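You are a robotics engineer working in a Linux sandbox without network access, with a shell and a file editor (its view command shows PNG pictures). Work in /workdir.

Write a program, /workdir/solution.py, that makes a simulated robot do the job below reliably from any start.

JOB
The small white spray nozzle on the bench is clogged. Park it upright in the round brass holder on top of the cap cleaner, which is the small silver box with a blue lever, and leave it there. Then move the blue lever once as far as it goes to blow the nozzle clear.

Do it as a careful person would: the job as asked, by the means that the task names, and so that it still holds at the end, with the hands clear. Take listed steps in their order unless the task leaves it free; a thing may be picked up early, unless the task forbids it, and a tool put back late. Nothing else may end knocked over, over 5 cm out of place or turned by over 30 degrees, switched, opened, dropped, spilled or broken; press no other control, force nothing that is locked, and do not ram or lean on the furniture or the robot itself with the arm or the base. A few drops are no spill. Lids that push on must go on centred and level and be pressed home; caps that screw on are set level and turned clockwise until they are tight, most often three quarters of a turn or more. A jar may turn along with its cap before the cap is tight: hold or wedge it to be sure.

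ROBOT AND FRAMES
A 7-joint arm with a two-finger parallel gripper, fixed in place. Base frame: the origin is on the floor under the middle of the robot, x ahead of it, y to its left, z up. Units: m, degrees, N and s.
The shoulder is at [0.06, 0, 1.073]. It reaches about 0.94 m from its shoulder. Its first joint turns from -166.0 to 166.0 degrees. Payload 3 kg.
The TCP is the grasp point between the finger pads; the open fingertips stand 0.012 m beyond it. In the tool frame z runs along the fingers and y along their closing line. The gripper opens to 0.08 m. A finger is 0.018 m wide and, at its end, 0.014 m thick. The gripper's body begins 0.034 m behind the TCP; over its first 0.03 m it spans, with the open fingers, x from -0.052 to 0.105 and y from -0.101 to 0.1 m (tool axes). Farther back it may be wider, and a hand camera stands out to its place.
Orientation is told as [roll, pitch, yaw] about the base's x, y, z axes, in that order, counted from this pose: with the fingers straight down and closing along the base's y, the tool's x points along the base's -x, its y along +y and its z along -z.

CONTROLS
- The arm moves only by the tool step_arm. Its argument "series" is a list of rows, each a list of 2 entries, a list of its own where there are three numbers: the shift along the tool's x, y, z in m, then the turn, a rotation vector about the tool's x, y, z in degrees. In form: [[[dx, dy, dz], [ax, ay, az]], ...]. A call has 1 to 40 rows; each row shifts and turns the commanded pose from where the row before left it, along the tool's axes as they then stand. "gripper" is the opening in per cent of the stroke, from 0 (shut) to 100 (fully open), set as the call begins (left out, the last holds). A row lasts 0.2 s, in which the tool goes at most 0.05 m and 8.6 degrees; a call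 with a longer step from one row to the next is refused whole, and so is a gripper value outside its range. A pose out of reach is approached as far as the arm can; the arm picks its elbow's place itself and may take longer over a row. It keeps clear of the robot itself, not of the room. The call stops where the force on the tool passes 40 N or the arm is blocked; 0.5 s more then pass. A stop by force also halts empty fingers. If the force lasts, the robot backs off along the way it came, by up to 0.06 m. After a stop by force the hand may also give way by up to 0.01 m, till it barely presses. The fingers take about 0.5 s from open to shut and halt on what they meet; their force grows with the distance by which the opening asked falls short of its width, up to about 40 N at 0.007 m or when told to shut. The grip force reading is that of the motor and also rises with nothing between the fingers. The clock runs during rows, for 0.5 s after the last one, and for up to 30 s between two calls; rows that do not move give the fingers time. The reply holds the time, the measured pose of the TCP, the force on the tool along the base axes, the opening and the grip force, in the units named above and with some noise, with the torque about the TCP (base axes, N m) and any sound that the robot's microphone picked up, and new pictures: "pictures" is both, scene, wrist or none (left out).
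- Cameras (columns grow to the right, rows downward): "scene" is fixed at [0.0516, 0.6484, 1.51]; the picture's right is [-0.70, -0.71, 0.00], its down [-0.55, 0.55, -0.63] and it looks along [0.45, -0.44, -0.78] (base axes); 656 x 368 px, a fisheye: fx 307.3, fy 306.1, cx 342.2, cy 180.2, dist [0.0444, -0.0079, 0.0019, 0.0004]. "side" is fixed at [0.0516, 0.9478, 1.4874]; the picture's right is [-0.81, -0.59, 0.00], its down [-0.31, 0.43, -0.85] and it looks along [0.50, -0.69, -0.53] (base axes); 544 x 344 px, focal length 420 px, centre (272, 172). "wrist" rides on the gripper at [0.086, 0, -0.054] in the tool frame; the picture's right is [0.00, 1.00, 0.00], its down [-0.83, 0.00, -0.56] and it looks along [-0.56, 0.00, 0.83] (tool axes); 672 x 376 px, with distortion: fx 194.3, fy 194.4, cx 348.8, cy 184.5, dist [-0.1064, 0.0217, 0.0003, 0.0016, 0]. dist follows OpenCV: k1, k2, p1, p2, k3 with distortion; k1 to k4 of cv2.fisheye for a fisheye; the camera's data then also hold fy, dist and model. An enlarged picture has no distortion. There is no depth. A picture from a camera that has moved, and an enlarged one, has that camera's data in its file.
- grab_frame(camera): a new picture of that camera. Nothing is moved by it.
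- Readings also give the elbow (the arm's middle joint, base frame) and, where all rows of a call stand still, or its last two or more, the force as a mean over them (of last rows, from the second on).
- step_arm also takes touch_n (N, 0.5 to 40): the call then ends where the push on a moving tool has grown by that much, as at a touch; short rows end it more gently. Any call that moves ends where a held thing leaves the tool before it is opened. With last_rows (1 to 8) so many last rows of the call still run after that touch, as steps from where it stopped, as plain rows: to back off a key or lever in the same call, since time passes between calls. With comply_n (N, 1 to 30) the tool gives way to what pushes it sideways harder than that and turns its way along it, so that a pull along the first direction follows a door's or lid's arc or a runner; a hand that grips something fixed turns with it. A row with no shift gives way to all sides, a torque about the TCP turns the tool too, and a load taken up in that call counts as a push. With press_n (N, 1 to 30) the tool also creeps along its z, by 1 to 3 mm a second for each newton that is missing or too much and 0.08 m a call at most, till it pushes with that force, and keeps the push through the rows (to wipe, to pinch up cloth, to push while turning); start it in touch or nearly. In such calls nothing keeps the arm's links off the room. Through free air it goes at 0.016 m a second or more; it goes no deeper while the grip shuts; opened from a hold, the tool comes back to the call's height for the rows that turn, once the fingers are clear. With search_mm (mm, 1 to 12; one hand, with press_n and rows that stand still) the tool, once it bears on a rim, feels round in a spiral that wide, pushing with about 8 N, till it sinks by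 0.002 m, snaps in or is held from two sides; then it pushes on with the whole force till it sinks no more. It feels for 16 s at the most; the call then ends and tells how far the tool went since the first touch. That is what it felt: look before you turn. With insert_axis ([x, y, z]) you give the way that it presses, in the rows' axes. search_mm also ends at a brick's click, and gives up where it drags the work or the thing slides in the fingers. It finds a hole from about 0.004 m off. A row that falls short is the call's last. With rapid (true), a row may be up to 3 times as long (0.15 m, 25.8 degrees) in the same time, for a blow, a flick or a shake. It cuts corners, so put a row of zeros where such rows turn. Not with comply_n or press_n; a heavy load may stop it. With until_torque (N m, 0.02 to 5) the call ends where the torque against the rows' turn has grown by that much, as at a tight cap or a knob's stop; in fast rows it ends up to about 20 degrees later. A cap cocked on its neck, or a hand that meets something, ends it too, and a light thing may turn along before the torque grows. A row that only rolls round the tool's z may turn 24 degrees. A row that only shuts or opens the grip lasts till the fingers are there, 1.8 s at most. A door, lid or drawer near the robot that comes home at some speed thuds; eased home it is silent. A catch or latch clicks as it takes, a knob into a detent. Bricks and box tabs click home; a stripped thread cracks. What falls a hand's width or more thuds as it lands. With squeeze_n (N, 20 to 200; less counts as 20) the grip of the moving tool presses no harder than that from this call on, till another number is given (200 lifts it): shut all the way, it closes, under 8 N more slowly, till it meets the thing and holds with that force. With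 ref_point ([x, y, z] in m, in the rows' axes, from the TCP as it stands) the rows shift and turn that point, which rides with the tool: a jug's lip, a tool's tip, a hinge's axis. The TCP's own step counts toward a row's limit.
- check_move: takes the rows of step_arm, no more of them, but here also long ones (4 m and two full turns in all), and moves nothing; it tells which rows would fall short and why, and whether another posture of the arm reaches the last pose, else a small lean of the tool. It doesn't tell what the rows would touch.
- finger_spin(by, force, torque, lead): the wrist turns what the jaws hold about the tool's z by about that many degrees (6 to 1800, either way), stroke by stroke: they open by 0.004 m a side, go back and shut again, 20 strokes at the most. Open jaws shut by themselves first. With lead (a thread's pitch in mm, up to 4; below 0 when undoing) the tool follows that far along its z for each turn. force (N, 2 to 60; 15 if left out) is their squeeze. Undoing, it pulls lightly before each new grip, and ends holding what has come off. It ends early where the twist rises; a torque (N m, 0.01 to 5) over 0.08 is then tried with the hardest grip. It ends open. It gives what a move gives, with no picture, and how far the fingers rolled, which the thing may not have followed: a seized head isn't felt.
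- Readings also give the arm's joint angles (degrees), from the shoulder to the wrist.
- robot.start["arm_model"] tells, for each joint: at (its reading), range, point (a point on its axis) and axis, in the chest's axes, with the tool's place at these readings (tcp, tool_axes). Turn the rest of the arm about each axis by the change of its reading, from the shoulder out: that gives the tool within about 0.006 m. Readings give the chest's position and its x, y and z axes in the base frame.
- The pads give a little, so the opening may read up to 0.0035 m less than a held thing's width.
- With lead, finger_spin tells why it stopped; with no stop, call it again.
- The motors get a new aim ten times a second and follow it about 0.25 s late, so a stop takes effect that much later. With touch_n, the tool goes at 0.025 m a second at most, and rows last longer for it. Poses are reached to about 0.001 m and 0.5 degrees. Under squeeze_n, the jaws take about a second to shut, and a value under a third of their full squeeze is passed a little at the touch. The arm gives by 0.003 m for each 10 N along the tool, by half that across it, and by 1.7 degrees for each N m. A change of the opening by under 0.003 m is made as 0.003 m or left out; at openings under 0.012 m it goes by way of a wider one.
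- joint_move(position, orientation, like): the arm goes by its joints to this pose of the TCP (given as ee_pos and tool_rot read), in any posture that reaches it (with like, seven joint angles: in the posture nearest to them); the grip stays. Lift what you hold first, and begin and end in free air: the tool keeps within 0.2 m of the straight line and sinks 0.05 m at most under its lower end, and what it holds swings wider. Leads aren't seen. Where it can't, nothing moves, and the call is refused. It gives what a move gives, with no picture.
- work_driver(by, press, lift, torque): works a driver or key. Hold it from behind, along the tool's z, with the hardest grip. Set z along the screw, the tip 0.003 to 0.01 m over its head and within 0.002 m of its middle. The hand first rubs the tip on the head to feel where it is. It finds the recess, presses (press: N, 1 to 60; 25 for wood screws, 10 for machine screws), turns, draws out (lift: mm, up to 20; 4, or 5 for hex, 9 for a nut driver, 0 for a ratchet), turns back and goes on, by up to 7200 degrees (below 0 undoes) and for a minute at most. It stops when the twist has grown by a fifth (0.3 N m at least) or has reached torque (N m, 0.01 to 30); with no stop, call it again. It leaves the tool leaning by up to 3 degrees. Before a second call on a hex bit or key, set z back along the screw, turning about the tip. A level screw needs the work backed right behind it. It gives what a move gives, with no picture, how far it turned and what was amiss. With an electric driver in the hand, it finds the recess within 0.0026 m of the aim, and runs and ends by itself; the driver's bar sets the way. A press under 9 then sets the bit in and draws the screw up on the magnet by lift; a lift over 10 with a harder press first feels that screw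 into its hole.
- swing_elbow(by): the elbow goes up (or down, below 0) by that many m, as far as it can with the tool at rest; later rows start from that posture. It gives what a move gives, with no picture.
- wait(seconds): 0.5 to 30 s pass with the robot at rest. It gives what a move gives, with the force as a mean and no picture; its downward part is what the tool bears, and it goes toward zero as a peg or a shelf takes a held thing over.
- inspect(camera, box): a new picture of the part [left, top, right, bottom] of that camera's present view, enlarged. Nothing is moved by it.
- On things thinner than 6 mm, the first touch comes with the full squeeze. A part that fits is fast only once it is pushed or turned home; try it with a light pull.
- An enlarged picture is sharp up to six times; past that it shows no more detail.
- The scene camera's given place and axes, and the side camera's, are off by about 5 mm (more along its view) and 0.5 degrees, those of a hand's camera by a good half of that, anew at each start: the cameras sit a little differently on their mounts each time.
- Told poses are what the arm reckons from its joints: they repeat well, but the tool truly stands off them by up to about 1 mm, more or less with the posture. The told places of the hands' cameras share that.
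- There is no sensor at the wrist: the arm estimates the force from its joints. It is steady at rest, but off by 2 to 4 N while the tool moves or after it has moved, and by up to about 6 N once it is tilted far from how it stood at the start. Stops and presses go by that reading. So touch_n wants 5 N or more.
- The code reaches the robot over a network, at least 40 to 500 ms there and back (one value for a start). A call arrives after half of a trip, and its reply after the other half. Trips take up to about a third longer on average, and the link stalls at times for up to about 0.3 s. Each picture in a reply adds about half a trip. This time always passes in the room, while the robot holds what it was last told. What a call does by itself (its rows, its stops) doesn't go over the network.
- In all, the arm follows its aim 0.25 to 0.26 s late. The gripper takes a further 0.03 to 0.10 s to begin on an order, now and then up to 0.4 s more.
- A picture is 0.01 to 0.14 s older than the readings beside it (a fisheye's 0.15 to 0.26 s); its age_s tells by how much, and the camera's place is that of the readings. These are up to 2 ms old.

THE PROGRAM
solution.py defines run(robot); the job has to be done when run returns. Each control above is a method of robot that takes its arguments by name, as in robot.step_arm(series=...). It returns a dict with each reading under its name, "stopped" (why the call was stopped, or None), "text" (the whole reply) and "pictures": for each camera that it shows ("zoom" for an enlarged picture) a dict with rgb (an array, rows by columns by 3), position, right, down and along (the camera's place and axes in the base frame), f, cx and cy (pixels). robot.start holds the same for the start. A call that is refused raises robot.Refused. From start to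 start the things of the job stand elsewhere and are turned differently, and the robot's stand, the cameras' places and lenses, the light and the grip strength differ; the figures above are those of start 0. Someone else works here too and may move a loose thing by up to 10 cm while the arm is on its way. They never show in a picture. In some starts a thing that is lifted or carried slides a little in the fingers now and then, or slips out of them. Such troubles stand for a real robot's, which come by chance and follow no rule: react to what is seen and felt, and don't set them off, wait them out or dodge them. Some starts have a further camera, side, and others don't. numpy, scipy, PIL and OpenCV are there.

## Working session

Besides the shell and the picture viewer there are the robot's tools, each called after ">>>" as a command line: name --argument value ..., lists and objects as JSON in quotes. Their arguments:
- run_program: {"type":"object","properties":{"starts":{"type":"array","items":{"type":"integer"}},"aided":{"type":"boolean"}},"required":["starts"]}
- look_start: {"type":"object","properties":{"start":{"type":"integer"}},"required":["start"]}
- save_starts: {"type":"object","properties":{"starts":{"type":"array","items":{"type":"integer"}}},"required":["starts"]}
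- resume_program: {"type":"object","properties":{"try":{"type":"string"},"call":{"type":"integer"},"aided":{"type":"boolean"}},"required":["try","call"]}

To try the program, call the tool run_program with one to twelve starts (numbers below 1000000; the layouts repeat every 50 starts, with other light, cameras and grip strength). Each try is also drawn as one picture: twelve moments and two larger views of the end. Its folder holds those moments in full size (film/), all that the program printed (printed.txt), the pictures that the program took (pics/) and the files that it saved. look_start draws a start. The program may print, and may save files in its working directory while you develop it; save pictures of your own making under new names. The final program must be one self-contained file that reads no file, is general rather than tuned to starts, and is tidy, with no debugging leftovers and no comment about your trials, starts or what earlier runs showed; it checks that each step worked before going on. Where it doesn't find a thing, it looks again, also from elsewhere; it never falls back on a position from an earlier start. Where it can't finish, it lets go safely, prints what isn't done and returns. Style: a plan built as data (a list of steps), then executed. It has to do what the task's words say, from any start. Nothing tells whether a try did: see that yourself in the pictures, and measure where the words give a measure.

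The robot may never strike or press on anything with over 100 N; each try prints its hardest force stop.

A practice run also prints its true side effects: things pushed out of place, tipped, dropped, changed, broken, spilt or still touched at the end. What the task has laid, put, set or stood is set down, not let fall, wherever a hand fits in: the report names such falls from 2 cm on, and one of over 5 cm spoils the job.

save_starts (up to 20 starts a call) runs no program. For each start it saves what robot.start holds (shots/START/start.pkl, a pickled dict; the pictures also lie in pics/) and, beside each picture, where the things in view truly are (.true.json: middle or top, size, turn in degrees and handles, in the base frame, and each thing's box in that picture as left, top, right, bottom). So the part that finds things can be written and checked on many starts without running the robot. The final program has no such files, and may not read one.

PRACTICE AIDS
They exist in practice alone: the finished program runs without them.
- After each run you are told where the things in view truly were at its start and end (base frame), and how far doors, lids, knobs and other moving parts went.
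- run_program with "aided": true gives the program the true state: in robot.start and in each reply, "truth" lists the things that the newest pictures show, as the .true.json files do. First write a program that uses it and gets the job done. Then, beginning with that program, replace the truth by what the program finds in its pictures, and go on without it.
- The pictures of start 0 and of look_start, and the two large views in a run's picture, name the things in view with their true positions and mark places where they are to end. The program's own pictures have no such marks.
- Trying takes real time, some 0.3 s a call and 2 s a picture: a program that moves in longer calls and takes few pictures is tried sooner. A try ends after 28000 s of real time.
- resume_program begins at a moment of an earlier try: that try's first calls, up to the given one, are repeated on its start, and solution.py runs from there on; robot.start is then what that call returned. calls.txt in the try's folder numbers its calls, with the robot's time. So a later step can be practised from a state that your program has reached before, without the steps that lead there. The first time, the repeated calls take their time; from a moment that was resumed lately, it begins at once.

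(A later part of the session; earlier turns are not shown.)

```bash
cd /workdir; cat dev/parts/00_head.py dev/parts/10_core.py dev/parts/60_arm.py
```

```text
"""Park the clogged spray nozzle in the cap cleaner's holder and move the cleaner's lever once to its stop.

All is found with the hand camera: the cleaner by its plate, holder and lever, the room over the bench from
wide views, the nozzle by its outline and its red outlet. The steps are listed in PLAN at the end.
"""
from collections import namedtuple
from contextlib import suppress
from itertools import chain, islice, product

import cv2
import numpy as np
from scipy import ndimage, optimize
from scipy.spatial.transform import Rotation

UP = np.array([0.0, 0.0, 1.0])
STROKE, PICK_GAP = 0.08, 0.026


class Trouble(Exception):
    """A step did not work; the plan may try again."""


class OutOfReach(Trouble):
    """The hand cannot get there; nothing has moved."""


# ---------------------------------------------------------------- geometry

def unit(v):
    return v / np.linalg.norm(v, axis=-1, keepdims=True)


def heading(degrees):
    a = np.radians(degrees)
    return np.stack([np.cos(a), np.sin(a), 0 * a], -1)


def level_axes(yaw):
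    return np.array([heading(yaw), heading(yaw + 90), UP])


def bearing(v):
    return np.degrees(np.arctan2(v[..., 1], v[..., 0]))


def wrap(degrees):
    return (degrees + 180) % 360 - 180


def ring(centre, axis, radius, count=24):
    a = unit(np.cross(axis, [0.37, 0.61, 0.7]))
    t = np.linspace(0, 2 * np.pi, count, endpoint=False)[:, None]
    return centre + radius * (np.cos(t) * a + np.sin(t) * np.cross(axis, a))


def lattice(*axes):
    return np.stack(np.meshgrid(*axes, indexing="ij"), -1).reshape(-1, len(axes)).astype(float)


def between(values, low, high):
    return np.all((values > low) & (values < high), -1)


def search_grid(score, centre, spans, counts, rounds):
    """The best values on a grid around centre; the grid shrinks around the best in each round."""
    centre, spans = np.array(centre, float), np.array(spans, float)
    for _ in range(rounds):
        trials = centre + spans * lattice(*[np.linspace(-1, 1, n) for n in counts])
        scores = score(trials)
        centre, spans = trials[np.argmax(scores)], spans * 2.5 / (np.array(counts) - 1)
    return centre, float(scores.max())


# ---------------------------------------------------------------- pictures

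CAMERA_EYE = np.array([0.086, 0.0, -0.054])
CAMERA_AXES = np.array([[0.0, 1.0, 0.0], [-0.827, 0.0, -0.562], [-0.562, 0.0, 0.827]])


class View:
    """A picture of the hand camera. The mount corrects the camera's told place: a shift (m) and a
    turn about the TCP (degrees), both in the camera's axes."""

    def __init__(self, picture, mount=np.zeros(6)):
        self.picture = picture
        self.rgb = np.asarray(picture["rgb"], np.uint8)
        told = np.array([picture["right"], picture["down"], picture["along"]], float)
        self.tool = told.T @ CAMERA_AXES
        self.tcp = np.array(picture["position"], float) - self.tool @ CAMERA_EYE
        self.axes = Rotation.from_rotvec(mount[3:], degrees=True).as_matrix().T @ told
        self.eye = self.tcp + (CAMERA_AXES @ CAMERA_EYE + mount[:3]) @ self.axes
        self.focal = np.array([picture["f"], picture.get("fy", picture["f"])], float)
        self.centre = np.array([picture["cx"], picture["cy"]], float) - 0.5
        self.dist = picture.get("dist")
        self.size = np.array(self.rgb.shape[1::-1])

    def slopes(self, points):
        local = (points - self.eye) @ self.axes.T
        return local[..., :2] / np.maximum(local[..., 2:], 1e-6)

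    def project(self, points):
        xy = np.clip(self.slopes(points), -50, 50)
        if self.dist is not None:
            k1, k2, p1, p2 = self.dist[:4]
            x, y = xy[..., 0], xy[..., 1]
            r = x * x + y * y
            gain = 1 + k1 * r + k2 * r * r
            xy = np.stack([x * gain + 2 * p1 * x * y + p2 * (r + 2 * x * x),
                           y * gain + 2 * p2 * x * y + p1 * (r + 2 * y * y)], -1)
        return xy * self.focal + self.centre

    def rays(self, pixels):
        xy = (np.asarray(pixels, float).reshape(-1, 1, 2) - self.centre) / self.focal
        if self.dist is not None:
            xy = cv2.undistortPoints(xy, np.eye(3), np.array(self.dist, float))
        return np.c_[xy[:, 0], np.ones(len(xy))] @ self.axes

    def on_level(self, pixels, z):
        rays = self.rays(pixels)
        return self.eye + rays * ((z - self.eye[2]) / np.minimum(rays[:, 2:], -1e-3))

    def scale(self, point):
        """Pixels per metre at that point."""
        return self.focal[0] / max((point - self.eye) @ self.axes[2], 1e-3)

    def holds(self, pixels, border=0):
        return np.all((pixels >= border) & (pixels <= self.size - 1 - border), -1)

    def logs(self, blur):
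        return np.log(cv2.GaussianBlur(self.rgb.astype(np.float32), (0, 0), blur) + 12)

    def without_hand(self, image):
        """The image with its border and the robot's own open hand masked out."""
        grid = lattice(range(self.size[1]), range(self.size[0]))[:, ::-1]
        side, low = np.abs((grid[:, 0] - self.centre[0]) / self.focal[0]), (grid[:, 1] - self.centre[1]) / self.focal[1]
        hidden = ~self.holds(grid, 2) | (low > 0.66) | ((low > 0.24) & (side > 0.3) & (side < 0.42 + 0.8 * low))
        return np.where(hidden.reshape(*image.shape[:2], 1), np.nan, image).astype(np.float32)


def sample(image, pixels):
    flat = np.clip(pixels, -1e4, 1e4).astype(np.float32).reshape(-1, 2)
    rows = np.resize(flat, (len(flat) // 1024 + 1, 1024, 2))
    out = cv2.remap(image, rows, None, cv2.INTER_LINEAR, borderMode=cv2.BORDER_REPLICATE)
    return out.reshape(-1, *image.shape[2:])[:len(flat)].reshape(pixels.shape[:-1] + image.shape[2:])


def outline(pixels, count):
    """Evenly spread points on the convex outline of these pixels, their outward normals, and how each is mixed
    from the pixels."""
    starts = cv2.convexHull(pixels.astype(np.float32), returnPoints=False)[:, 0]
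    stops = np.roll(starts, -1)
    sides = pixels[stops] - pixels[starts]
    lengths = np.linalg.norm(sides, axis=1) + 1e-9
    ends = np.cumsum(lengths)
    at = (np.arange(count) + 0.5) / count * ends[-1]
    i = np.searchsorted(ends, at)
    left, picks = ((ends[i] - at) / lengths[i])[:, None], np.eye(len(pixels))
    mix = left * picks[starts[i]] + (1 - left) * picks[stops[i]]
    return mix @ pixels, sides[i, ::-1] * (1, -1) / lengths[i, None], mix


def edge_strength(logs, points, normals, offsets, colour):
    """The step in colour across an outline, at offsets (pixels) along its normals."""
    at = points[:, None] + normals[:, None] * np.asarray(offsets, float)[None, :, None]
    step = sample(logs, at - 1.5 * normals[:, None]) - sample(logs, at + 1.5 * normals[:, None])
    return np.linalg.norm(step, axis=-1) / 3 ** 0.5 if colour is None else np.maximum(step @ colour, 0)


def fit_outlines(views, model, guess, leeway, reaches, faint=0.08):
    """Fit a model to the edges in the views.

    model(values, view) lists convex parts as (corners, colour, number of probes); colour weighs the
    channels that are stronger inside the part, None takes any edge. Each reach (m) is one round of
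    searching. Returns the values and, for each view and part, the share of the outline that was found.
    """
    guess, leeway = np.array(guess, float), np.array(leeway, float)
    logs = [view.logs(1.0) for view in views]
    values = guess

    def probe(reach):
        found = []
        for view, image in zip(views, logs):
            found.append([])
            for corners, colour, count in model(values, view):
                scale = view.scale(corners.mean(0))
                points, normals, mix = outline(view.project(corners), count)
                span = max(reach * scale, 1.5)
                offsets = np.linspace(-span, span, 2 * int(2 * span) + 1)
                strength = edge_strength(image, points, normals, offsets, colour)
                peaks = (strength[:, 1:-1] >= strength[:, :-2]) & (strength[:, 1:-1] >= strength[:, 2:])
                strength, offsets = strength[:, 1:-1] * peaks, offsets[1:-1]
                best = np.argmax(strength / (strength + faint) * (1 - 0.5 * (offsets / span) ** 2), 1)
                seen = view.holds(points, 3)
                weight = np.clip(strength[np.arange(count), best] / faint - 0.5, 0, 1) * seen
                found[-1].append((mix, normals, np.sum(points * normals, 1) + offsets[best], weight, scale, seen))
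        return found

    for reach in reaches:
        found = probe(reach)

        def misfit(step):
            trial = guess + step * leeway
            out = [step]
            for view, parts in zip(views, found):
                for (corners, _, _), (mix, normals, edge, weight, scale, _) in zip(model(trial, view), parts):
                    gap = (np.sum(mix @ view.project(corners) * normals, 1) - edge) / scale / (0.3 * reach)
                    out.append(2 * weight * np.sign(gap) * np.sqrt(np.log1p(gap ** 2)))
            return np.concatenate(out)

        step = optimize.least_squares(misfit, (values - guess) / leeway, max_nfev=12).x
        values = guess + step * leeway
    shares = [[weight.sum() / max(seen.sum(), len(seen) / 3) for *_, weight, _, seen in parts]
              for parts in probe(reaches[-1] * 0.6)]
    return values, shares


# ---------------------------------------------------------------- the arm

STILL = [[0, 0, 0], [0, 0, 0]]
LEVEL_HAND = np.diag([-1, 1, -1])


def told_axes(reply):
    return Rotation.from_euler("xyz", reply["tool_rot"], degrees=True).as_matrix() @ LEVEL_HAND


class Arm:
    """Moves the tool through poses, foresees the joints on the way, and takes pictures."""

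    def __init__(self, robot):
        self.robot = robot
        model = robot.start["arm_model"]
        chest, axes = np.array(robot.start["chest position"]), np.array(robot.start["chest axes"])
        self.rest, self.limits = np.radians(model["at"]), np.radians(model["range"])
        self.pivots, self.axles = chest + model["point"] @ axes, unit(model["axis"] @ axes)
        self.rest_tcp, self.rest_axes = chest + model["tcp"] @ axes, (model["tool_axes"] @ axes).T
        self.shoulder = self.pivots[1]
        self.mount = np.zeros(6)
        self.trail = []
        self.note(robot.start, self.unwrap(180.0, self.rest_tcp))
        self.home, self.home_joints = self.pose, self.joints

    def note(self, reply, azimuth):
        self.joints = np.radians(reply["joint angles"])
        self.gap = reply["finger_gap"]
        self.axes = told_axes(reply)
        self.pose = np.r_[reply["ee_pos"], azimuth + wrap(bearing(self.axes[:, 1]) + 90 - azimuth),
                          np.degrees(np.arctan2(self.axes[2, 0], -self.axes[2, 2]))]

    def unwrap(self, azimuth, place):
        """The same azimuth, counted so that the last joint is nearest to the middle of its range."""
        centre = bearing(place[:3] - self.shoulder) + 180 - np.degrees(self.limits[6].mean())
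        return centre + wrap(azimuth - centre)

    def forward(self, joints):
        turn, shift, pivots, axles = np.eye(3), np.zeros(3), [], []
        turns = Rotation.from_rotvec(self.axles * (joints - self.rest)[:, None]).as_matrix()
        for pivot, axle, own in zip(self.pivots, self.axles, turns):
            pivots.append(turn @ pivot + shift)
            axles.append(turn @ axle)
            turn, shift = turn @ own, shift + turn @ (pivot - own @ pivot)
        return turn @ self.rest_tcp + shift, turn @ self.rest_axes, np.array(pivots), np.array(axles)

    def can_follow(self, waypoints, joints):
        """Whether this path stays in the arm's easy reach, begun with these joints."""
        poses = spread(waypoints, 0.04)
        low, high = self.limits[:, 0] + np.radians(10), self.limits[:, 1] - np.radians(10)
        low[[3, 5]] = np.radians((34, 14))
        low, high = np.minimum(low, joints - 0.03), np.maximum(high, joints + 0.03)
        for pose, axes in zip(poses, tool_axes(poses)):
            for _ in range(6):
                tcp, now, pivots, axles = self.forward(joints)
                miss = np.r_[pose[:3] - tcp, Rotation.from_matrix(axes @ now.T).as_rotvec()]
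                jacobian = np.vstack([np.cross(axles, tcp - pivots).T, axles.T])
                joints = joints + jacobian.T @ np.linalg.solve(jacobian @ jacobian.T + 1e-4 * np.eye(6), miss)
                if np.linalg.norm(miss[:3]) < 0.004:
                    break
            if np.linalg.norm(miss[:3]) > 0.004 or not between(joints, low, high):
                return False
        return True

    def forearm(self, poses):
        """About where the wrist and the near end of the forearm lie at these poses."""
        along = tool_axes(poses)[..., 2]
        flange = poses[..., :3] - 0.21 * along
        back = unit(self.shoulder + 0.25 * UP - flange)
        left = unit(np.cross(along, back))
        wrist = flange + 0.088 * np.cross(left, along)
        return np.stack([wrist, wrist + 0.07 * left, wrist + 0.13 * back + 0.04 * left], -2)

    def neutral(self, pose):
        """A pose in the middle of the arm's reach, on the way to this one."""
        return np.r_[self.shoulder + 0.42 * heading(bearing(pose[:3] - self.shoulder)) + 0.12 * UP, pose[3], 0]

    def reaches(self, *poses):
        return self.can_follow([self.home, self.neutral(poses[0]), *poses], self.home_joints)

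    def rows(self, poses):
        """The robot's rows that take the tool from where it is through these poses."""
        places, axes = np.vstack([self.pose, poses])[:, :3], [self.axes, *tool_axes(poses)]
        return [[(shift @ before).tolist(), Rotation.from_matrix(before.T @ after).as_rotvec(degrees=True).tolist()]
                for shift, before, after in zip(np.diff(places, axis=0), axes, axes[1:])]

    def confirms(self, path):
        """Whether the robot itself expects to keep to this path."""
        return "fall short" not in self.robot.check_move(series=self.rows(spread(path, 0.2, 45)[1:41]))["text"]

    def follow(self, waypoints, step=0.04, **options):
        """Go through the waypoints and come to rest. Returns why the arm stopped short, or None."""
        poses = spread([self.pose, *waypoints], step)[1:]
        for first in range(0, len(poses), 38):
            part = poses[first:first + 38]
            passed = np.vstack([self.pose, part])
            reply = self.robot.step_arm(series=self.rows(part) + [STILL] * 2, pictures="none", **options)
            reached = int(np.argmin(np.linalg.norm(passed[:, :3] - reply["ee_pos"], axis=1)
                                    + 0.1 * np.linalg.norm(tool_axes(passed) - told_axes(reply), axis=(1, 2))))
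            self.note(reply, passed[reached, 3])
            self.trail += list(passed[:reached])
            if reply["stopped"] or effort(self.pose - part[-1]) > 0.012:
                return (reply["stopped"] or "the pose is out of reach").split(";")[0]
        return None

    def go(self, waypoints, step=0.04, **options):
        stopped = self.follow(waypoints, step, **options)
        if stopped:
            raise Trouble(stopped)

    def settle(self, pose):
        """Go the last few millimetres to a pose."""
        for _ in range(3):
            if np.linalg.norm(self.pose[:3] - pose[:3]) > 0.0005:
                self.go([pose], 0.004)

    def back_off(self, length):
        """Go back by this much along the way that the arm came."""
        way = []
        while self.trail and effort(self.pose - (way or [self.pose])[-1]) < length:
            way.append(self.trail.pop())
        trail, self.trail = self.trail, []
        self.follow(way, 0.01)
        self.trail = trail

    def raise_elbow(self):
        """Bring the elbow back up where it has sunk to one side."""
        elbow, wrist = self.forward(self.joints)[2][[3, 5]] - self.shoulder
        line = unit(wrist)
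        out = elbow - (elbow @ line) * line
        sunk = np.linalg.norm(out) * np.hypot(*line[:2]) - out[2]
        if sunk > 0.03:
            self.note(self.robot.swing_elbow(by=float(sunk)), self.pose[3])

    def is_twisted(self):
        return abs(self.joints[2]) > np.radians(75) or abs(self.joints[4]) > np.radians(130)

    def untwist(self):
        """High over the bench: turn the upper arm and the wrist back where they have wound themselves up."""
        if self.is_twisted():
            radial = bearing(self.pose[:3] - self.shoulder)
            like = np.array([radial, 0, 0, np.degrees(self.joints[3]), 0, 60, radial + 180 - self.pose[3]]).tolist()
            turn = Rotation.from_matrix(self.axes @ LEVEL_HAND).as_euler("xyz", degrees=True)
            with suppress(self.robot.Refused):
                reply = self.robot.joint_move(position=self.pose[:3].tolist(), orientation=turn.tolist(), like=like)
                self.note(reply, self.pose[3])

    def grip(self, gap, **options):
        reply = self.robot.step_arm(series=[STILL] * 7, gripper=100 * gap / STROKE, pictures="none", **options)
        self.note(reply, self.pose[3])

    def open(self, gap):
        if abs(self.gap - gap) > 0.003:
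            self.grip(gap)

    def wide(self):
        return View(self.robot.grab_frame(camera="wrist")["pictures"]["wrist"], self.mount)

    def close(self, place, width):
        """An enlarged view that is about width (m) high at this place."""
        lens = View(dict(self.robot.start["pictures"]["wrist"], position=self.pose[:3] + self.axes @ CAMERA_EYE,
                         **dict(zip(("right", "down", "along"), CAMERA_AXES @ self.axes.T))), self.mount)
        half = np.clip(0.5 * width * lens.scale(place), 32, 150) * lens.size / lens.size[1]
        pixel = np.clip(lens.project(place), half + 1, lens.size - half - 1)
        box = [int(v) for v in (*(pixel - half), *(pixel + half))]
        return View(self.robot.inspect(camera="wrist", box=box)["pictures"]["zoom"], self.mount)


# ---------------------------------------------------------------- ways over the bench

DIRECTIONS = np.vstack([UP, *(heading(np.arange(0, 360, 30)) * np.cos(slope) + UP * np.sin(slope)
                              for slope in np.radians((18, 42, 66)))])
EXITS = np.pad(np.vstack([length * DIRECTIONS for length in (0.03, 0.07, 0.13)]), ((0, 0), (0, 2)))

Way = namedtuple("Way", "cost room path")


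def strain(room):
    """By how many times a way with so little room counts as longer."""
    return 3 * (np.maximum(0.025 - room, 0) / 0.01) ** 2 + 8000 * np.maximum(0.002 - room, 0)


class Planner:
    """Finds ways for the hand with this opening; with a load, low ones over open bench."""

    def __init__(self, arm, bench, gap, load=None):
        self.arm, self.bench, self.gap, self.load = arm, bench, gap, load
        self.random = np.random.default_rng(len(arm.trail))

    def room(self, poses):
        return np.minimum(self.bench.room(poses, self.gap, self.load),
                          self.bench.distance(self.arm.forearm(poses)).min(-1) - 0.055)

    def rate(self, paths, count=10):
        """The cost of each path of waypoints, and the least room on it."""
        legs = np.diff(paths, axis=1)
        poses = paths[:, :-1, None] + legs[:, :, None] * np.linspace(0.5 / count, 1, count)[:, None]
        room, local = self.room(poses), self.bench.local(poses[..., :3])
        stretch = np.linalg.norm(poses[..., :3] - 0.21 * tool_axes(poses)[..., 2] - self.arm.shoulder, axis=-1)
        ends = stretch[:, [0, -1], [0, -1]].max(1)[:, None, None]
        price = 1 + strain(room) + 200 * (np.maximum(stretch - np.maximum(ends, 0.7), 0) + np.maximum(0.3 - stretch, 0))
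        price += 400 * np.maximum(0.04 - local[..., 2], 0)
        if self.load is not None:
            below = self.bench.distance(self.bench.world(local * (1, 1, 0)))
            price += (400 * local[..., 2] ** 2 + 40 * np.maximum(self.bench.front + 0.09 - local[..., 1], 0)
                      + 80 * np.maximum(0.025 - below, 0))
        return (price.mean(2) * effort(legs)).sum(1), room.min((1, 2))

    def exits(self, pose):
        """Poses to which the hand can back out of this one, the best first, and the least room on the way to each."""
        costs, rooms = self.rate(np.stack(np.broadcast_arrays(pose, pose + EXITS), 1), 8)
        order = np.argsort(costs + 0.08 * strain(self.room(pose + EXITS)))
        return pose + EXITS[order], rooms[order]

    def drafts(self, start, goal):
        """First tries at a way: over the top at several heights, and with the turn made low at some spot."""
        ends = [(start, goal), *zip(self.exits(start)[0][:3], self.exits(goal)[0][:3])]
        floor, paths = self.bench.origin[2], []
        for first, last in ends:
            for height in (0, 0.07, 0.12, 0.18, 0.25, 0.32):
                tops = np.array([first, last])
                tops[:, 2] = np.maximum(tops[:, 2], floor + height)
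                centre = tops.mean(0)
                for via in (centre, (centre + self.arm.neutral(centre)) / 2):
                    paths.append([start, first, tops[0], via, tops[1], last, goal])
        if self.load is not None:
            for (first, last), spot in product(ends[:2], start[:2] + lattice(*[np.linspace(-0.12, 0.12, 7)] * 2)):
                turn = [np.r_[spot, floor + 0.04, pose[3:]] for pose in (start, goal)]
                paths.append([start, first, *turn, np.r_[(spot + last[:2]) / 2, last[2:]], last, goal])
        return np.array(paths)

    def way(self, goal):
        """Waypoints from where the arm is to the goal: the best draft that the arm can follow, improved by trial."""
        least = min(*self.room(np.array([self.arm.pose, goal])), 0.006) - 0.006

        def ranked(paths):
            costs, rooms = self.rate(paths)
            costs += 500 * np.maximum(least + 0.004 - rooms, 0)
            return sorted(map(Way, costs, rooms, paths), key=lambda way: way.cost)

        def is_easy(way):
            return self.arm.can_follow(way.path, self.arm.joints)

        drafts = ranked(self.drafts(self.arm.pose, goal))
        easy = list(islice(filter(is_easy, drafts), 3))
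        improved = (easy or drafts)[:1]
        for size in np.geomspace(0.08, 0.008, 18):
            moved = self.random.random((24, 7, 1)) < np.r_[0, [0.4] * 5, 0][:, None]
            trials = ranked(improved[0].path + moved * size * self.random.normal(0, (1, 1, 1, 400, 150), (24, 1, 5)))
            better = [way for way in trials[:4] if way.cost < improved[0].cost]
            improved[:0] = islice(filter(is_easy, better) if easy else better, 1)
        for way in improved[::4] + easy + drafts[::8]:
            if way.room >= least and self.arm.confirms(way.path):
                return way.path
        self.bench.snags.append(goal)
        raise OutOfReach("there is no free way")

    def climb(self, height):
        """Rise to this height by whatever short steps the robot can make while its joints are near their stops."""
        arm = self.arm
        for _ in range(25):
            steps = arm.pose + self.random.normal((0, 0, 0.015, 0, 0), (0.025, 0.025, 0.02, 12, 12), (90, 5))
            paths = np.stack(np.broadcast_arrays(arm.pose, steps[np.argsort(-steps[:, 2])]), 1)
            free = self.rate(paths)[1] > min(self.room(arm.pose[None])[0], 0.02) - 0.003
            for path in islice(filter(arm.confirms, paths[free]), 1):
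                arm.follow(path[1:], 0.01, touch_n=12)
            if arm.pose[2] > height:
                return
        raise OutOfReach("the arm cannot rise")

    def travel(self, goal):
        """Go to the goal: briskly in the open, slowly and ready to stop at a touch where it is tight."""
        way = self.way(goal)
        tight = np.array([self.room(spread(leg, 0.01, 4)).min() < 0.013 for leg in zip(way, way[1:])])
        for run in np.split(np.arange(len(tight)), 1 + np.flatnonzero(np.diff(tight))):
            if tight[run[0]]:
                stopped = self.arm.follow(way[run + 1], 0.005, touch_n=9)
            else:
                stopped = self.arm.follow(way[run + 1], 0.03 if self.load is None else 0.02)
            if stopped and self.load is not None and abs(self.arm.gap - self.gap) > 0.005:
                raise Trouble("the nozzle slipped out of the fingers")
            if stopped:
                self.bench.snags.append(self.arm.pose)
                self.arm.back_off(0.02)
                raise Trouble(stopped)
```

```bash
cd /workdir; cat dev/parts/70_job.py
```

```text
# ---------------------------------------------------------------- the job

SQUEEZE, HOVER, DRAG = 30, 0.012, 0.028
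HAND_TILTS = np.array([-28, -20, -10, 0, 10, 18, 25, 30, 35, 40, 47])
SIDESTEPS = (0, 0.014, -0.014, 0.027, -0.027)
DOCK_AZIMUTH, DOCK_TILTS = 46, (33, 41)
SEAT = 0.0651

Nozzle = namedtuple("Nozzle", "centre top")
Grasp = namedtuple("Grasp", "cost room pose gap moves")


def moves_left(rise):
    """The moves that a nozzle still needs once it is let go with its top rising by this much (the sine), and
    by how many degrees it falls over first."""
    slope = np.degrees(np.arcsin(np.clip(rise, -1, 1)))
    return 2 - np.round(slope / 90), np.abs(slope - 90 * np.round(slope / 90))


def best_release(tops, most_fall=27):
    """For nozzles held with their tops along these tool directions: the tilt at which to set each down, and the
    moves it then needs, with a fraction added for the fall."""
    tilts = np.radians(HAND_TILTS)
    moves, fall = moves_left(tops[:, :1] * np.sin(tilts) - tops[:, 2:] * np.cos(tilts))
    moves = moves + fall / 60 + 9 * (fall > most_fall) + np.abs(HAND_TILTS - 15) / 1000
    return HAND_TILTS[np.argmin(moves, 1)], moves.min(1)


class Job:
    """What is known about the bench so far, and the steps of the job."""

    def __init__(self, robot):
        self.arm = Arm(robot)
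        self.cleaner = self.bench = self.rim = None
        self.nozzle = self.last_seen = self.missed_at = self.grasp = self.load = None
        self.likely_top = UP
        self.views, self.spots, self.clutter, self.corners = [], [], [], []
        self.handled = self.parked = self.lever_moved = self.stop_felt = False

    def planner(self):
        return Planner(self.arm, self.bench, self.arm.gap, None if self.load is None else self.load.centre)

    def over_cleaner(self, along, back, height, azimuth, tilt, reach):
        """A pose in the cleaner's frame, drawn in to this reach."""
        offset = placed(np.array([[along, back, 0.0]]), self.cleaner)[0] - self.arm.shoulder
        offset[:2] *= min(1, reach / np.linalg.norm(offset[:2]))
        place = self.arm.shoulder + offset + height * UP
        radial = bearing(offset)
        return np.r_[place, min(radial + wrap(self.cleaner[3] + 90 - radial) + azimuth - 90, radial + 355), tilt]

    def swing_to(self, pose):
        """Go to a pose high over the bench, round the robot rather than across it."""
        if self.bench is not None and self.arm.pose[2] < self.bench.origin[2] + 0.3:
            self.clear_hand()
        radial = bearing(self.arm.pose[:3] - self.arm.shoulder)
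        share = np.linspace(0, 1, 6)[1:]
        way = self.arm.pose + share[:, None] * (pose - self.arm.pose)
        radii = np.linalg.norm((np.array([self.arm.pose[:3], pose[:3]]) - self.arm.shoulder)[:, :2], axis=1)
        arc = heading(radial + share * (bearing(pose[:3] - self.arm.shoulder) - radial))
        way[:, :2] = (self.arm.shoulder + np.interp(share, (0, 1), radii)[:, None] * arc)[:, :2]
        self.arm.go(way)
        self.arm.untwist()

    # ------------------------------------------------------------ getting to know the bench

    def find_cleaner(self):
        """Look round from high up, swinging farther each time, till the cleaner is in sight."""
        arm = self.arm
        offset = arm.home[:3] - arm.shoulder
        for swing in (0, 40, 80, -40, -80):
            place = arm.shoulder + Rotation.from_rotvec(swing * UP, degrees=True).apply(offset)
            views = []
            for spin in (120, 180, 240):
                self.swing_to(np.r_[place, bearing(place - arm.shoulder) + spin, 0])
                arm.open(STROKE)
                views.append(arm.wide().picture)
            arm.mount = np.r_[camera_shift(views, arm.gap)[0], 0, 0, 0]
            self.cleaner, match = spot_cleaner([View(picture, arm.mount) for picture in views])
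            if match > 0.3:
                self.swing_to(self.over_cleaner(0, -0.17, 0.32, 270, 0, 0.62))
                views = [arm.wide(), arm.close(self.cleaner[:3] + 0.04 * UP, 0.3)]
                fits = [fit_cleaner(views, guess + (0, 0, 0, turn), 0.01)
                        for guess in (self.cleaner, spot_cleaner(views[:1])[0]) for turn in (-6, 6)]
                self.cleaner, _, share = max(fits, key=lambda fit: fit[2])
                if share > 0.5:
                    return
        raise Trouble("the cap cleaner is not in sight")

    def survey(self):
        """Wide views of the bench from above its front and its middle, and close views of the cleaner."""
        wide, close = [], []
        stations = [(along, -0.17, 0.32, 270, 0, 0.62) for along in (0.33, 0.11, -0.11, -0.33)]
        stations += [(along, -0.03, 0.32, 450, 20, 0.7) for along in (-0.27, -0.09, 0.09, 0.27)]
        for station in stations:
            self.swing_to(self.over_cleaner(*station))
            wide.append(self.arm.wide())
            if abs(station[0]) < 0.2:
                close.append(self.arm.close(self.cleaner[:3] + 0.04 * UP, 0.27))
        self.swing_to(self.over_cleaner(-0.03, -0.03, 0.32, 408, 30, 0.75))
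        self.arm.go([self.over_cleaner(-0.03, -0.03, 0.24, 408, 30, 0.78)])
        return wide + [self.arm.wide()], close + [self.arm.close(self.cleaner[:3] + 0.04 * UP, 0.27)]

    def map_bench(self):
        """Measure the cleaner's pose, map the room over the bench and note where the nozzle may be."""
        wide, close = self.survey()
        self.cleaner, turn, share = fit_cleaner(close + wide, self.cleaner, 0.15)
        if share < 0.5:
            raise Trouble("the cap cleaner's outline is unclear")
        self.arm.mount[3:] += turn
        self.views = [View(view.picture, self.arm.mount) for view in wide]
        self.bench = Bench(self.cleaner)
        self.bench.measure(self.views)
        self.clutter = list(self.bench.world(PLATE_BOLTS))
        spots = self.white_things(self.views)
        self.clutter += spots
        self.last_seen, self.spots = next(iter(spots), None), spots[1:4]

    def dock_pose(self, tilt, height):
        """The hand over the holder with its fingertips this high over the rim."""
        place = self.rim + (height + fingertip_drop(tilt)) * UP
        return np.r_[place, self.arm.unwrap(self.bench.yaw + DOCK_AZIMUTH, place), tilt]

    def seat(self):
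        """The middle of a nozzle that stands in the holder."""
        return self.rim + (SEAT + NOZZLE_HALF - CUP_RIM) * UP

    def measure_holder(self):
        self.rim = self.bench.world(CUP_RIM * UP)
        pose = self.dock_pose(35, 0)
        self.arm.open(PICK_GAP)
        self.planner().travel(shifted(pose, -0.06 * tool_axes(pose)[:, 2]))
        rim, share = fit_cup(self.arm.close(self.rim, 0.06), self.rim)
        if share < 0.6:
            raise Trouble("the holder's rim is unclear")
        self.rim = rim

    # ------------------------------------------------------------ finding the nozzle

    def white_things(self, views):
        """Places where the views show something small and white on the bench or on the cleaner, the likeliest
        first; what has been there before is less likely."""
        spots = []
        for level, low, high in ((0.011, (-0.62, self.bench.front - 0.01), (0.62, 0.35)),
                                 (HOUSING[1][2] + 0.011, HOUSING[0][:2], HOUSING[1][:2])):
            for place, score in white_spots(views, self.bench.origin[2] + level):
                if between(self.bench.local(place)[:2], low, high):
                    known = sum(np.linalg.norm(place - old) < 0.012 for old in self.clutter)
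                    spots.append((score * 0.4 ** known, place))
        return [place for _, place in sorted(spots, key=lambda spot: -spot[0])]

    def look_at(self, place, wish, distances=(0.16, 0.21, 0.27, 0.33)):
        """Go where the camera has a clear view of the place; wish(rays) is what each line of sight costs."""
        arm = self.arm
        options = lattice(np.arange(0, 360, 15), (-15, 0, 18, 35), distances)
        poses = np.c_[np.zeros((len(options), 3)), arm.unwrap(options[:, 0], place), options[:, 1]]
        rays = tool_axes(poses) @ CAMERA_AXES[2]
        eyes = place - rays * options[:, 2:]
        poses[:, :3] = eyes - tool_axes(poses) @ CAMERA_EYE
        costs = (3 * options[:, 2] + 0.7 * effort(poses - arm.pose) + 2 * ~self.bench.in_sight(eyes, place)
                 + 0.1 * strain(Planner(arm, self.bench, STROKE).room(poses) - 0.01) + wish(rays))
        for i in np.argsort(costs)[:300]:
            if arm.reaches(poses[i]):
                self.planner().travel(poses[i])
                return arm.raise_elbow()
        raise OutOfReach("the place cannot be seen from within reach")

    def in_holder(self):
        """The nozzle, if a close view from above shows it standing in the holder."""
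        self.look_at(self.seat(), lambda rays: 8 + 8 * rays[:, 2])
        self.arm.open(PICK_GAP)
        centre = standing_in_cup(self.arm.close(self.seat(), 0.06), self.seat())
        return None if centre is None else Nozzle(centre, UP)

    def view_pair(self, place):
        """Close views of the place, one from above and one from a side."""
        views = []

        def new_side(rays):
            slant = np.degrees(np.arccos(np.clip(rays @ unit(place - views[0].eye), -1, 1)))
            return 0.05 * np.maximum(42 - slant, 0) - 60 * np.minimum(self.bench.distance(place - 0.015 * rays), 0.012)

        for wish in (lambda rays: 1 + rays[:, 2], new_side):
            self.look_at(place, wish)
            self.arm.open(PICK_GAP)
            views.append(self.arm.close(place, 0.06))
        return views

    def examine(self, place, again=True):
        """The nozzle, if close views show it at this place. Where only its red outlet shows, look once more."""
        views = self.view_pair(place)
        centre, axis, match = max(find_pose(views, place), key=lambda fit: fit[2])
        outlets = find_outlet(views, centre, axis)
        red = max(outlet.match for outlet in outlets)
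        if match + min(red / 2, 0.15) < 0.7 or abs(centre[2] - place[2]) > 0.014:
            return self.examine(np.r_[centre[:2], place[2]], False) if again and red > 0.06 else None
        return Nozzle(centre, self.top_end(centre, axis, outlets, views[-1]))

    def top_end(self, centre, axis, outlets, view):
        """The way along its axis in which the nozzle's top points. Where it may have tumbled and the outlet leaves
        doubt, look straight at the outlet, or at the side that has not been seen."""
        for _ in range(2):
            if self.handled and abs(outlets[0].match - outlets[1].match) < 0.2:
                best = max(outlets, key=lambda outlet: outlet.match)
                side = best.out if best.match > 0.03 else heading(bearing(centre - view.eye))
                self.look_at(centre, lambda rays: 2 + 2 * rays @ side)
                view = self.arm.close(centre, 0.04)
                seen = sighting(view, centre, axis, 0.004)
                outlets = find_outlet([view], centre if seen is None else seen, axis)
        return axis if outlets[0].match + 0.12 * axis @ self.likely_top >= outlets[1].match else -axis

    def suspects(self):
        """Places where the nozzle may be: where it was, near there, at other white spots, then all over the bench."""
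        if self.last_seen is not None:
            yield self.last_seen
            yield from self.white_things(self.look_round(self.last_seen, 3))[:3]
        while self.spots:
            yield self.spots.pop(0)
        self.clear_hand()
        self.arm.open(STROKE)
        self.spots = self.white_things(self.survey()[0])[:8]
        while self.spots:
            yield self.spots.pop(0)

    def look_round(self, place, count):
        """Wide views of this place and what is around it, from so many sides."""
        views = []

        def new_side(rays):
            return 1 + rays[:, 2] + sum(6 * np.maximum(rays @ view.axes[2] - 0.8, 0) for view in views)

        for _ in range(count):
            with suppress(OutOfReach):
                self.look_at(place, new_side, (0.33, 0.38))
                self.arm.open(STROKE)
                views.append(self.arm.wide())
        return views or [self.arm.wide()]

    def find_nozzle(self):
        """Look closely at one suspect place after another; the nozzle may also be in the holder already."""
        self.nozzle, self.parked = None, False
        if self.arm.is_twisted():
            self.clear_hand()
        for place in self.suspects():
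            if np.linalg.norm((place - self.rim)[:2]) < 0.04:
                self.nozzle = self.in_holder()
                self.parked = self.nozzle is not None
            with suppress(OutOfReach):
                self.nozzle = self.nozzle or self.examine(place)
            if self.nozzle:
                self.spots, self.last_seen = [], self.nozzle.centre
                self.clutter = [old for old in self.clutter if np.linalg.norm(old - self.nozzle.centre) > 0.015]
                return self.bench.vacate(self.nozzle.centre)
            if place is not self.last_seen:
                self.clutter.append(place)
        raise Trouble("the nozzle is not in sight")

    # ------------------------------------------------------------ handling the nozzle

    def grasp_options(self, sidestep):
        """Poses at which the fingers stand on both sides of the nozzle, what each costs, and the moves it leaves."""
        centre, top = self.nozzle
        standing = abs(top[2]) > 0.7
        azimuths = np.arange(0, 360, 5) if standing else bearing(top) + lattice(range(0, 360, 90), (-8, 0, 8)).sum(1)
        azimuths, tilts, shifts = lattice(azimuths, HAND_TILTS, (-0.003, 0, 0.003)).T
        ahead = heading(azimuths)
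        tips = CUP_RIM - SEAT - NOZZLE_HALF if standing else 0.002 - NOZZLE_RADIUS
        places = (centre + (tips + fingertip_drop(tilts))[:, None] * UP + sidestep * heading(azimuths + 90)
                  + (shifts + 0.003 * ahead @ top)[:, None] * ahead)
        poses = np.c_[places, self.arm.unwrap(azimuths, centre), tilts]
        lean = np.abs(tilts - np.clip(tilts, *DOCK_TILTS))
        ready = top[2] > 0.7 and np.linalg.norm((centre - self.rim)[:2]) > CUP_RADIUS
        moves = np.where(ready & (lean < 9), lean / 20, best_release(top @ tool_axes(poses))[1])
        askew = 0 if standing else np.abs(np.sin(2 * np.radians(azimuths - bearing(top))))
        costs = (0.35 * moves + 40 * np.abs(shifts) + 0.1 * effort(poses - self.dock_pose(35, 0))
                 + 2 * abs(sidestep) ** 0.5 + 0.3 * askew)
        return poses, costs, moves.astype(int)

    def choose_grasp(self):
        """The grasp that leaves the fewest moves and has the most room. Where room is short the hand stands to one
        side, opened wider, and one finger slides the nozzle to the middle."""
        best = Grasp(np.inf, -np.inf, None, None, None)
        for sidestep in SIDESTEPS:
            planner = Planner(self.arm, self.bench, PICK_GAP + 2 * abs(sidestep))
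            poses, costs, moves = self.grasp_options(sidestep)
            if costs.min() > best.cost:
                break
            rooms = np.minimum(planner.room(poses), planner.room(shifted(poses, HOVER * UP)))
            for i in np.argsort(costs + 0.06 * strain(rooms))[:400]:
                if costs[i] + 0.06 * strain(rooms[i]) > best.cost or rooms[i] < -0.012:
                    break
                ways, least = planner.exits(shifted(poses[i], HOVER * UP))
                cost = costs[i] + 0.06 * strain(min(rooms[i], least[0]))
                if cost < best.cost and self.arm.reaches(ways[0], poses[i]):
                    best = Grasp(cost, rooms[i], poses[i], planner.gap, moves[i])
        return best

    def plan_grasp(self):
        """Choose the grasp; where it is tight, map that corner from more sides first."""
        grasp, centre = self.choose_grasp(), self.nozzle.centre
        if grasp.room < 0.015 and all(np.linalg.norm(centre - corner) > 0.04 for corner in self.corners):
            self.corners.append(centre)
            self.views += self.look_round(centre, 6)
            self.bench.measure(self.views)
            self.bench.vacate(centre)
            grasp = self.choose_grasp()
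        return grasp

    def plan_drag(self):
        """The poses between which the shut fingertips can drag the nozzle to where there is more room, or None."""
        arm, bench, centre = self.arm, self.bench, self.nozzle.centre
        azimuths, directions = lattice(range(0, 360, 30), range(0, 360, 15)).T
        places = np.tile(centre + (NOZZLE_HALF + fingertip_drop(0)) * UP, (len(azimuths), 1))
        shifts = DRAG * heading(directions)
        drags = np.stack([np.c_[at, arm.unwrap(azimuths, centre), 0 * azimuths] for at in (places, places + shifts)], 1)
        rooms = Planner(arm, bench, 0).rate(shifted(drags, 0.004 * UP))[1]
        passes = bench.distance(centre + shifts[:, None] * np.array([[0.3], [0.6], [1]])).min(1)
        gains = np.minimum(bench.distance(centre + shifts), 0.05) - bench.distance(centre[None])
        on_bench = bench.local(centre + shifts)[:, 1] > bench.front + 0.03
        fair = on_bench & (rooms > 0) & (passes > 0.005) & (gains > 0.008)
        costs = 0.01 * effort(drags[:, 0] - arm.pose) + 0.001 * strain(rooms) - gains
        return next((drag for drag in drags[fair][np.argsort(costs[fair])] if arm.reaches(*drag)), None)

    def drag(self, first, last):
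        """Bear lightly on top of the nozzle at the first pose and take it along toward the last."""
        arm, self.handled = self.arm, True
        arm.grip(0)
        self.planner().travel(shifted(first, HOVER * UP))
        arm.settle(shifted(first, HOVER * UP))
        arm.follow([shifted(first, -0.003 * UP)], 0.0012, touch_n=6)
        pressed = shifted(arm.pose, -0.001 * UP)
        arm.follow([pressed, pressed + last - first], 0.003)
        arm.go([shifted(arm.pose, 2 * HOVER * UP)], 0.004)
        self.last_seen = self.nozzle.centre + 0.7 * (last - first)[:3]

    def check_place(self):
        """Where the nozzle is, as seen from right beside it. If it is hidden from here, the last measure stands."""
        centre, top = self.nozzle
        if not self.bench.in_sight(self.arm.pose[:3] + self.arm.axes @ CAMERA_EYE, centre):
            return centre
        seen = sighting(self.arm.close(centre, 0.04), centre, top, 0.004)
        if seen is None and (self.missed_at is None or np.linalg.norm(self.missed_at - centre) > 0.003):
            self.missed_at = centre
            raise Trouble("the nozzle is no longer where it was")
        return centre if seen is None else seen

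    def take(self, grasp):
        """Close the fingers on the nozzle and lift it a little."""
        arm = self.arm
        arm.open(grasp.gap)
        self.planner().travel(shifted(grasp.pose, HOVER * UP))
        centre = self.check_place()
        pose, self.handled = shifted(grasp.pose, (centre - self.nozzle.centre) * (1, 1, 0)), True
        arm.settle(shifted(pose, HOVER * UP))
        if arm.follow([pose], 0.002, touch_n=7) and arm.pose[2] > pose[2] + 0.004:
            self.bench.snags.append(arm.pose)
            arm.back_off(HOVER)
            raise Trouble("the hand met something on its way down")
        arm.grip(0, squeeze_n=SQUEEZE)
        if not self.holds():
            arm.grip(grasp.gap)
            arm.back_off(HOVER)
            raise Trouble("the fingers missed the nozzle")
        self.load = Nozzle((centre - arm.pose[:3]) @ arm.axes * (1, 0, 1), self.nozzle.top @ arm.axes)
        arm.go([shifted(arm.pose, HOVER * UP)], 0.004)
        self.check_load()

    def holds(self):
        return 0.011 < self.arm.gap < 0.016

    def check_load(self):
        """Look at how the nozzle sits in the fingers."""
        arm = self.arm
        if not self.holds():
            raise Trouble("the nozzle slipped out of the fingers")
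        centre = arm.pose[:3] + arm.axes @ self.load.centre
        seen = sighting(arm.close(centre, 0.04), centre, arm.axes @ self.load.top, 0.003)
        if seen is not None:
            self.load = Nozzle((seen - arm.pose[:3]) @ arm.axes, self.load.top)

    def release(self, place):
        """Open the fingers, and note where and how the nozzle is likely to be now."""
        self.arm.grip(PICK_GAP)
        self.last_seen, self.likely_top = place, self.arm.axes @ self.load.top
        self.load = self.nozzle = None

    def lower_and_release(self, pose, slack):
        """Lower the nozzle from above this pose till it touches, within slack of it, then let go and rise."""
        arm = self.arm
        arm.follow([shifted(pose, -0.004 * UP)], 0.0012, touch_n=6)
        if not self.holds():
            raise Trouble("the nozzle slipped out of the fingers")
        if arm.pose[2] > pose[2] + slack:
            arm.go([shifted(arm.pose, 0.006 * UP)], 0.003)
            return False
        self.release(arm.pose[:3] + arm.axes @ self.load.centre)
        arm.go([shifted(arm.pose, 0.016 * UP)], 0.004)
        return True

    def can_stand_up(self, release):
        """Whether the held nozzle, let go at this pose to lie there, can be taken again so as to stand it up."""
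        azimuths = self.arm.unwrap(bearing(tool_axes(release) @ self.load.top) + np.array([0, 180]), release)
        poses = np.c_[np.tile(release[:3], (2, 1)), azimuths, HAND_TILTS[[0, -1]]]
        return any(map(self.arm.reaches, poses[self.bench.room(shifted(poses, 0.004 * UP), PICK_GAP) > 0.02]))

    def set_down(self):
        """Set the nozzle down on an open part of the bench, turned as far toward upright as the hand can."""
        arm, bench, planner = self.arm, self.bench, self.planner()
        tilt = best_release(self.load.top[None], 34)[0][0]
        axes = tool_axes(np.array([0, 0, 0, 0, tilt], float))
        rise = abs(axes[2] @ self.load.top)
        depth = NOZZLE_HALF * rise + 0.0065 * np.sqrt(max(1 - rise ** 2, 0)) - axes[2] @ self.load.centre
        cells = bench.cells[::4, ::4][ndimage.binary_erosion(bench.bare, iterations=3)[::4, ::4]]
        places = bench.world(cells + max(depth, fingertip_drop(tilt)) * UP)
        ready = self.dock_pose(35, 0) + np.pad(bench.world(cells + 0.006 * UP) - self.rim, ((0, 0), (0, 2)))
        costs = (np.linalg.norm(places - arm.pose[:3], axis=1) + np.linalg.norm(places - self.rim, axis=1)
                 + 12 * np.maximum(bench.front + 0.085 - cells[:, 1], 0) + 3 * np.maximum(cells[:, 1], 0)
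                 + 12 * np.maximum(0.08 - bench.distance(places), 0) + 0.1 * strain(bench.room(ready, PICK_GAP)))
        index = lattice(np.argsort(costs)[:30], range(0, 360, 20))
        spots = index[:, 0].astype(int)
        poses = np.c_[places[spots], arm.unwrap(index[:, 1], arm.pose), np.full(len(spots), tilt)]
        low_ways = np.stack(np.broadcast_arrays(arm.pose, shifted(poses, HOVER * UP)), 1)
        order = np.argsort(costs[spots] + 0.5 * effort(poses - arm.pose) + 0.05 * strain(planner.room(poses))
                           + 0.5 * np.minimum(planner.rate(low_ways)[0], 1.5))
        handy = (pose for pose in poses[order[:400]] if rise > 0.7 or self.can_stand_up(pose))
        for pose in chain(handy, poses[order[:150]]):
            if arm.reaches(pose):
                planner.travel(shifted(pose, HOVER * UP))
                self.lower_and_release(pose, 2 * HOVER)
                return
        raise Trouble("there is no open place for the nozzle")

    def present_nozzle(self):
        """Move and turn the nozzle till it stands where the hand can take it straight to the holder."""
        for _ in range(7):
            self.grasp = self.plan_grasp()
            drag = self.plan_drag() if self.grasp.room < 0 else None
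            if drag is not None:
                self.drag(*drag)
            elif self.grasp.pose is None:
                raise Trouble("the hand has no room at the nozzle")
            elif self.grasp.moves > 0:
                self.take(self.grasp)
                self.set_down()
            else:
                return
            self.find_nozzle()
        raise Trouble("the nozzle does not stand free")

    def pick_up(self):
        self.take(self.grasp)

    def park(self):
        """Carry the nozzle to the holder and lower it in; where it meets the rim, try a little to each side."""
        tilt = np.clip(self.arm.pose[4], *DOCK_TILTS)

        def seated():
            pose = self.dock_pose(tilt, 0)
            shift = self.seat() - pose[:3] - tool_axes(pose) @ self.load.centre
            return shifted(pose, np.maximum(shift, (-1, -1, 0)))

        self.planner().travel(shifted(seated(), HOVER * UP))
        for nudge in (np.zeros(3), *ring(np.zeros(3), UP, 0.0025, 4)):
            self.check_load()
            self.arm.settle(shifted(seated(), nudge + 0.009 * UP))
            if self.lower_and_release(shifted(seated(), nudge), 0.0035):
                return
        raise Trouble("the nozzle does not go into the holder")

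    def check_parked(self):
        self.parked = self.in_holder() is not None
        if not self.parked:
            raise Trouble("the nozzle does not stand in the holder")

    # ------------------------------------------------------------ the lever

    def at_lever(self, angle):
        """The pose at which the shut fingertips bear on the back of the lever's grip at this angle."""
        local = PIVOT + 0.115 * lever_line(angle) + 0.013 * lever_line(angle - 90) + (0, 0.008, 0.011)
        place = self.bench.world(local)
        return np.r_[place, self.arm.unwrap(self.bench.yaw + 270, place), 0]

    def work_lever(self):
        """Push the lever along its arc with the shut fingers till its stop is felt, then ease it back."""
        arm, end = self.arm, LEVER_REST + LEVER_TRAVEL
        arm.grip(0)
        self.planner().travel(shifted(self.at_lever(LEVER_REST - 10), 0.03 * UP))
        arm.settle(self.at_lever(LEVER_REST - 10))
        self.lever_moved = True
        arm.follow([self.at_lever(angle) for angle in np.arange(LEVER_REST - 8, end - 7, 2)], 0.005, touch_n=25)
        arm.follow([self.at_lever(angle) for angle in np.arange(end - 7, end + 9, 0.8)], 0.005, touch_n=12)
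        angles = np.arange(LEVER_REST - 10, end + 10, 0.25)
        angle = angles[np.argmin([effort(self.at_lever(angle) - arm.pose) for angle in angles])]
        for _ in range(6):
            arm.follow([arm.pose + self.at_lever(angle + 1.1) - self.at_lever(angle)], 0.0005)
            if np.dot(arm.robot.wait(seconds=1)["wrist_force"], lever_line(angle - 90) @ self.bench.axes) > 11:
                self.stop_felt = abs(angle - end) < 6
                break
        arm.follow([self.at_lever(angle) for angle in np.arange(angle, LEVER_REST - 14, -2)], 0.005)
        arm.go([shifted(arm.pose, 0.04 * UP)], 0.02)

    def clear_hand(self):
        try:
            self.planner().travel(self.over_cleaner(0, -0.17, 0.32, 270, 0, 0.6))
        except OutOfReach:
            self.planner().climb(self.bench.origin[2] + 0.3)
        self.arm.untwist()

    # ------------------------------------------------------------ when a step has failed

    def let_go(self):
        """Leave the hand empty and open: set a held nozzle down, and note where one that fell may be."""
        arm = self.arm
        if self.load is not None:
            arm.grip(0, squeeze_n=SQUEEZE)
            if self.holds():
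                return self.set_down()
            over_housing = between(self.bench.local(arm.pose[:3])[:2], HOUSING[0][:2], HOUSING[1][:2])
            self.release(np.r_[arm.pose[:2], self.bench.origin[2] + NOZZLE_HALF + over_housing * HOUSING[1][2]])
```

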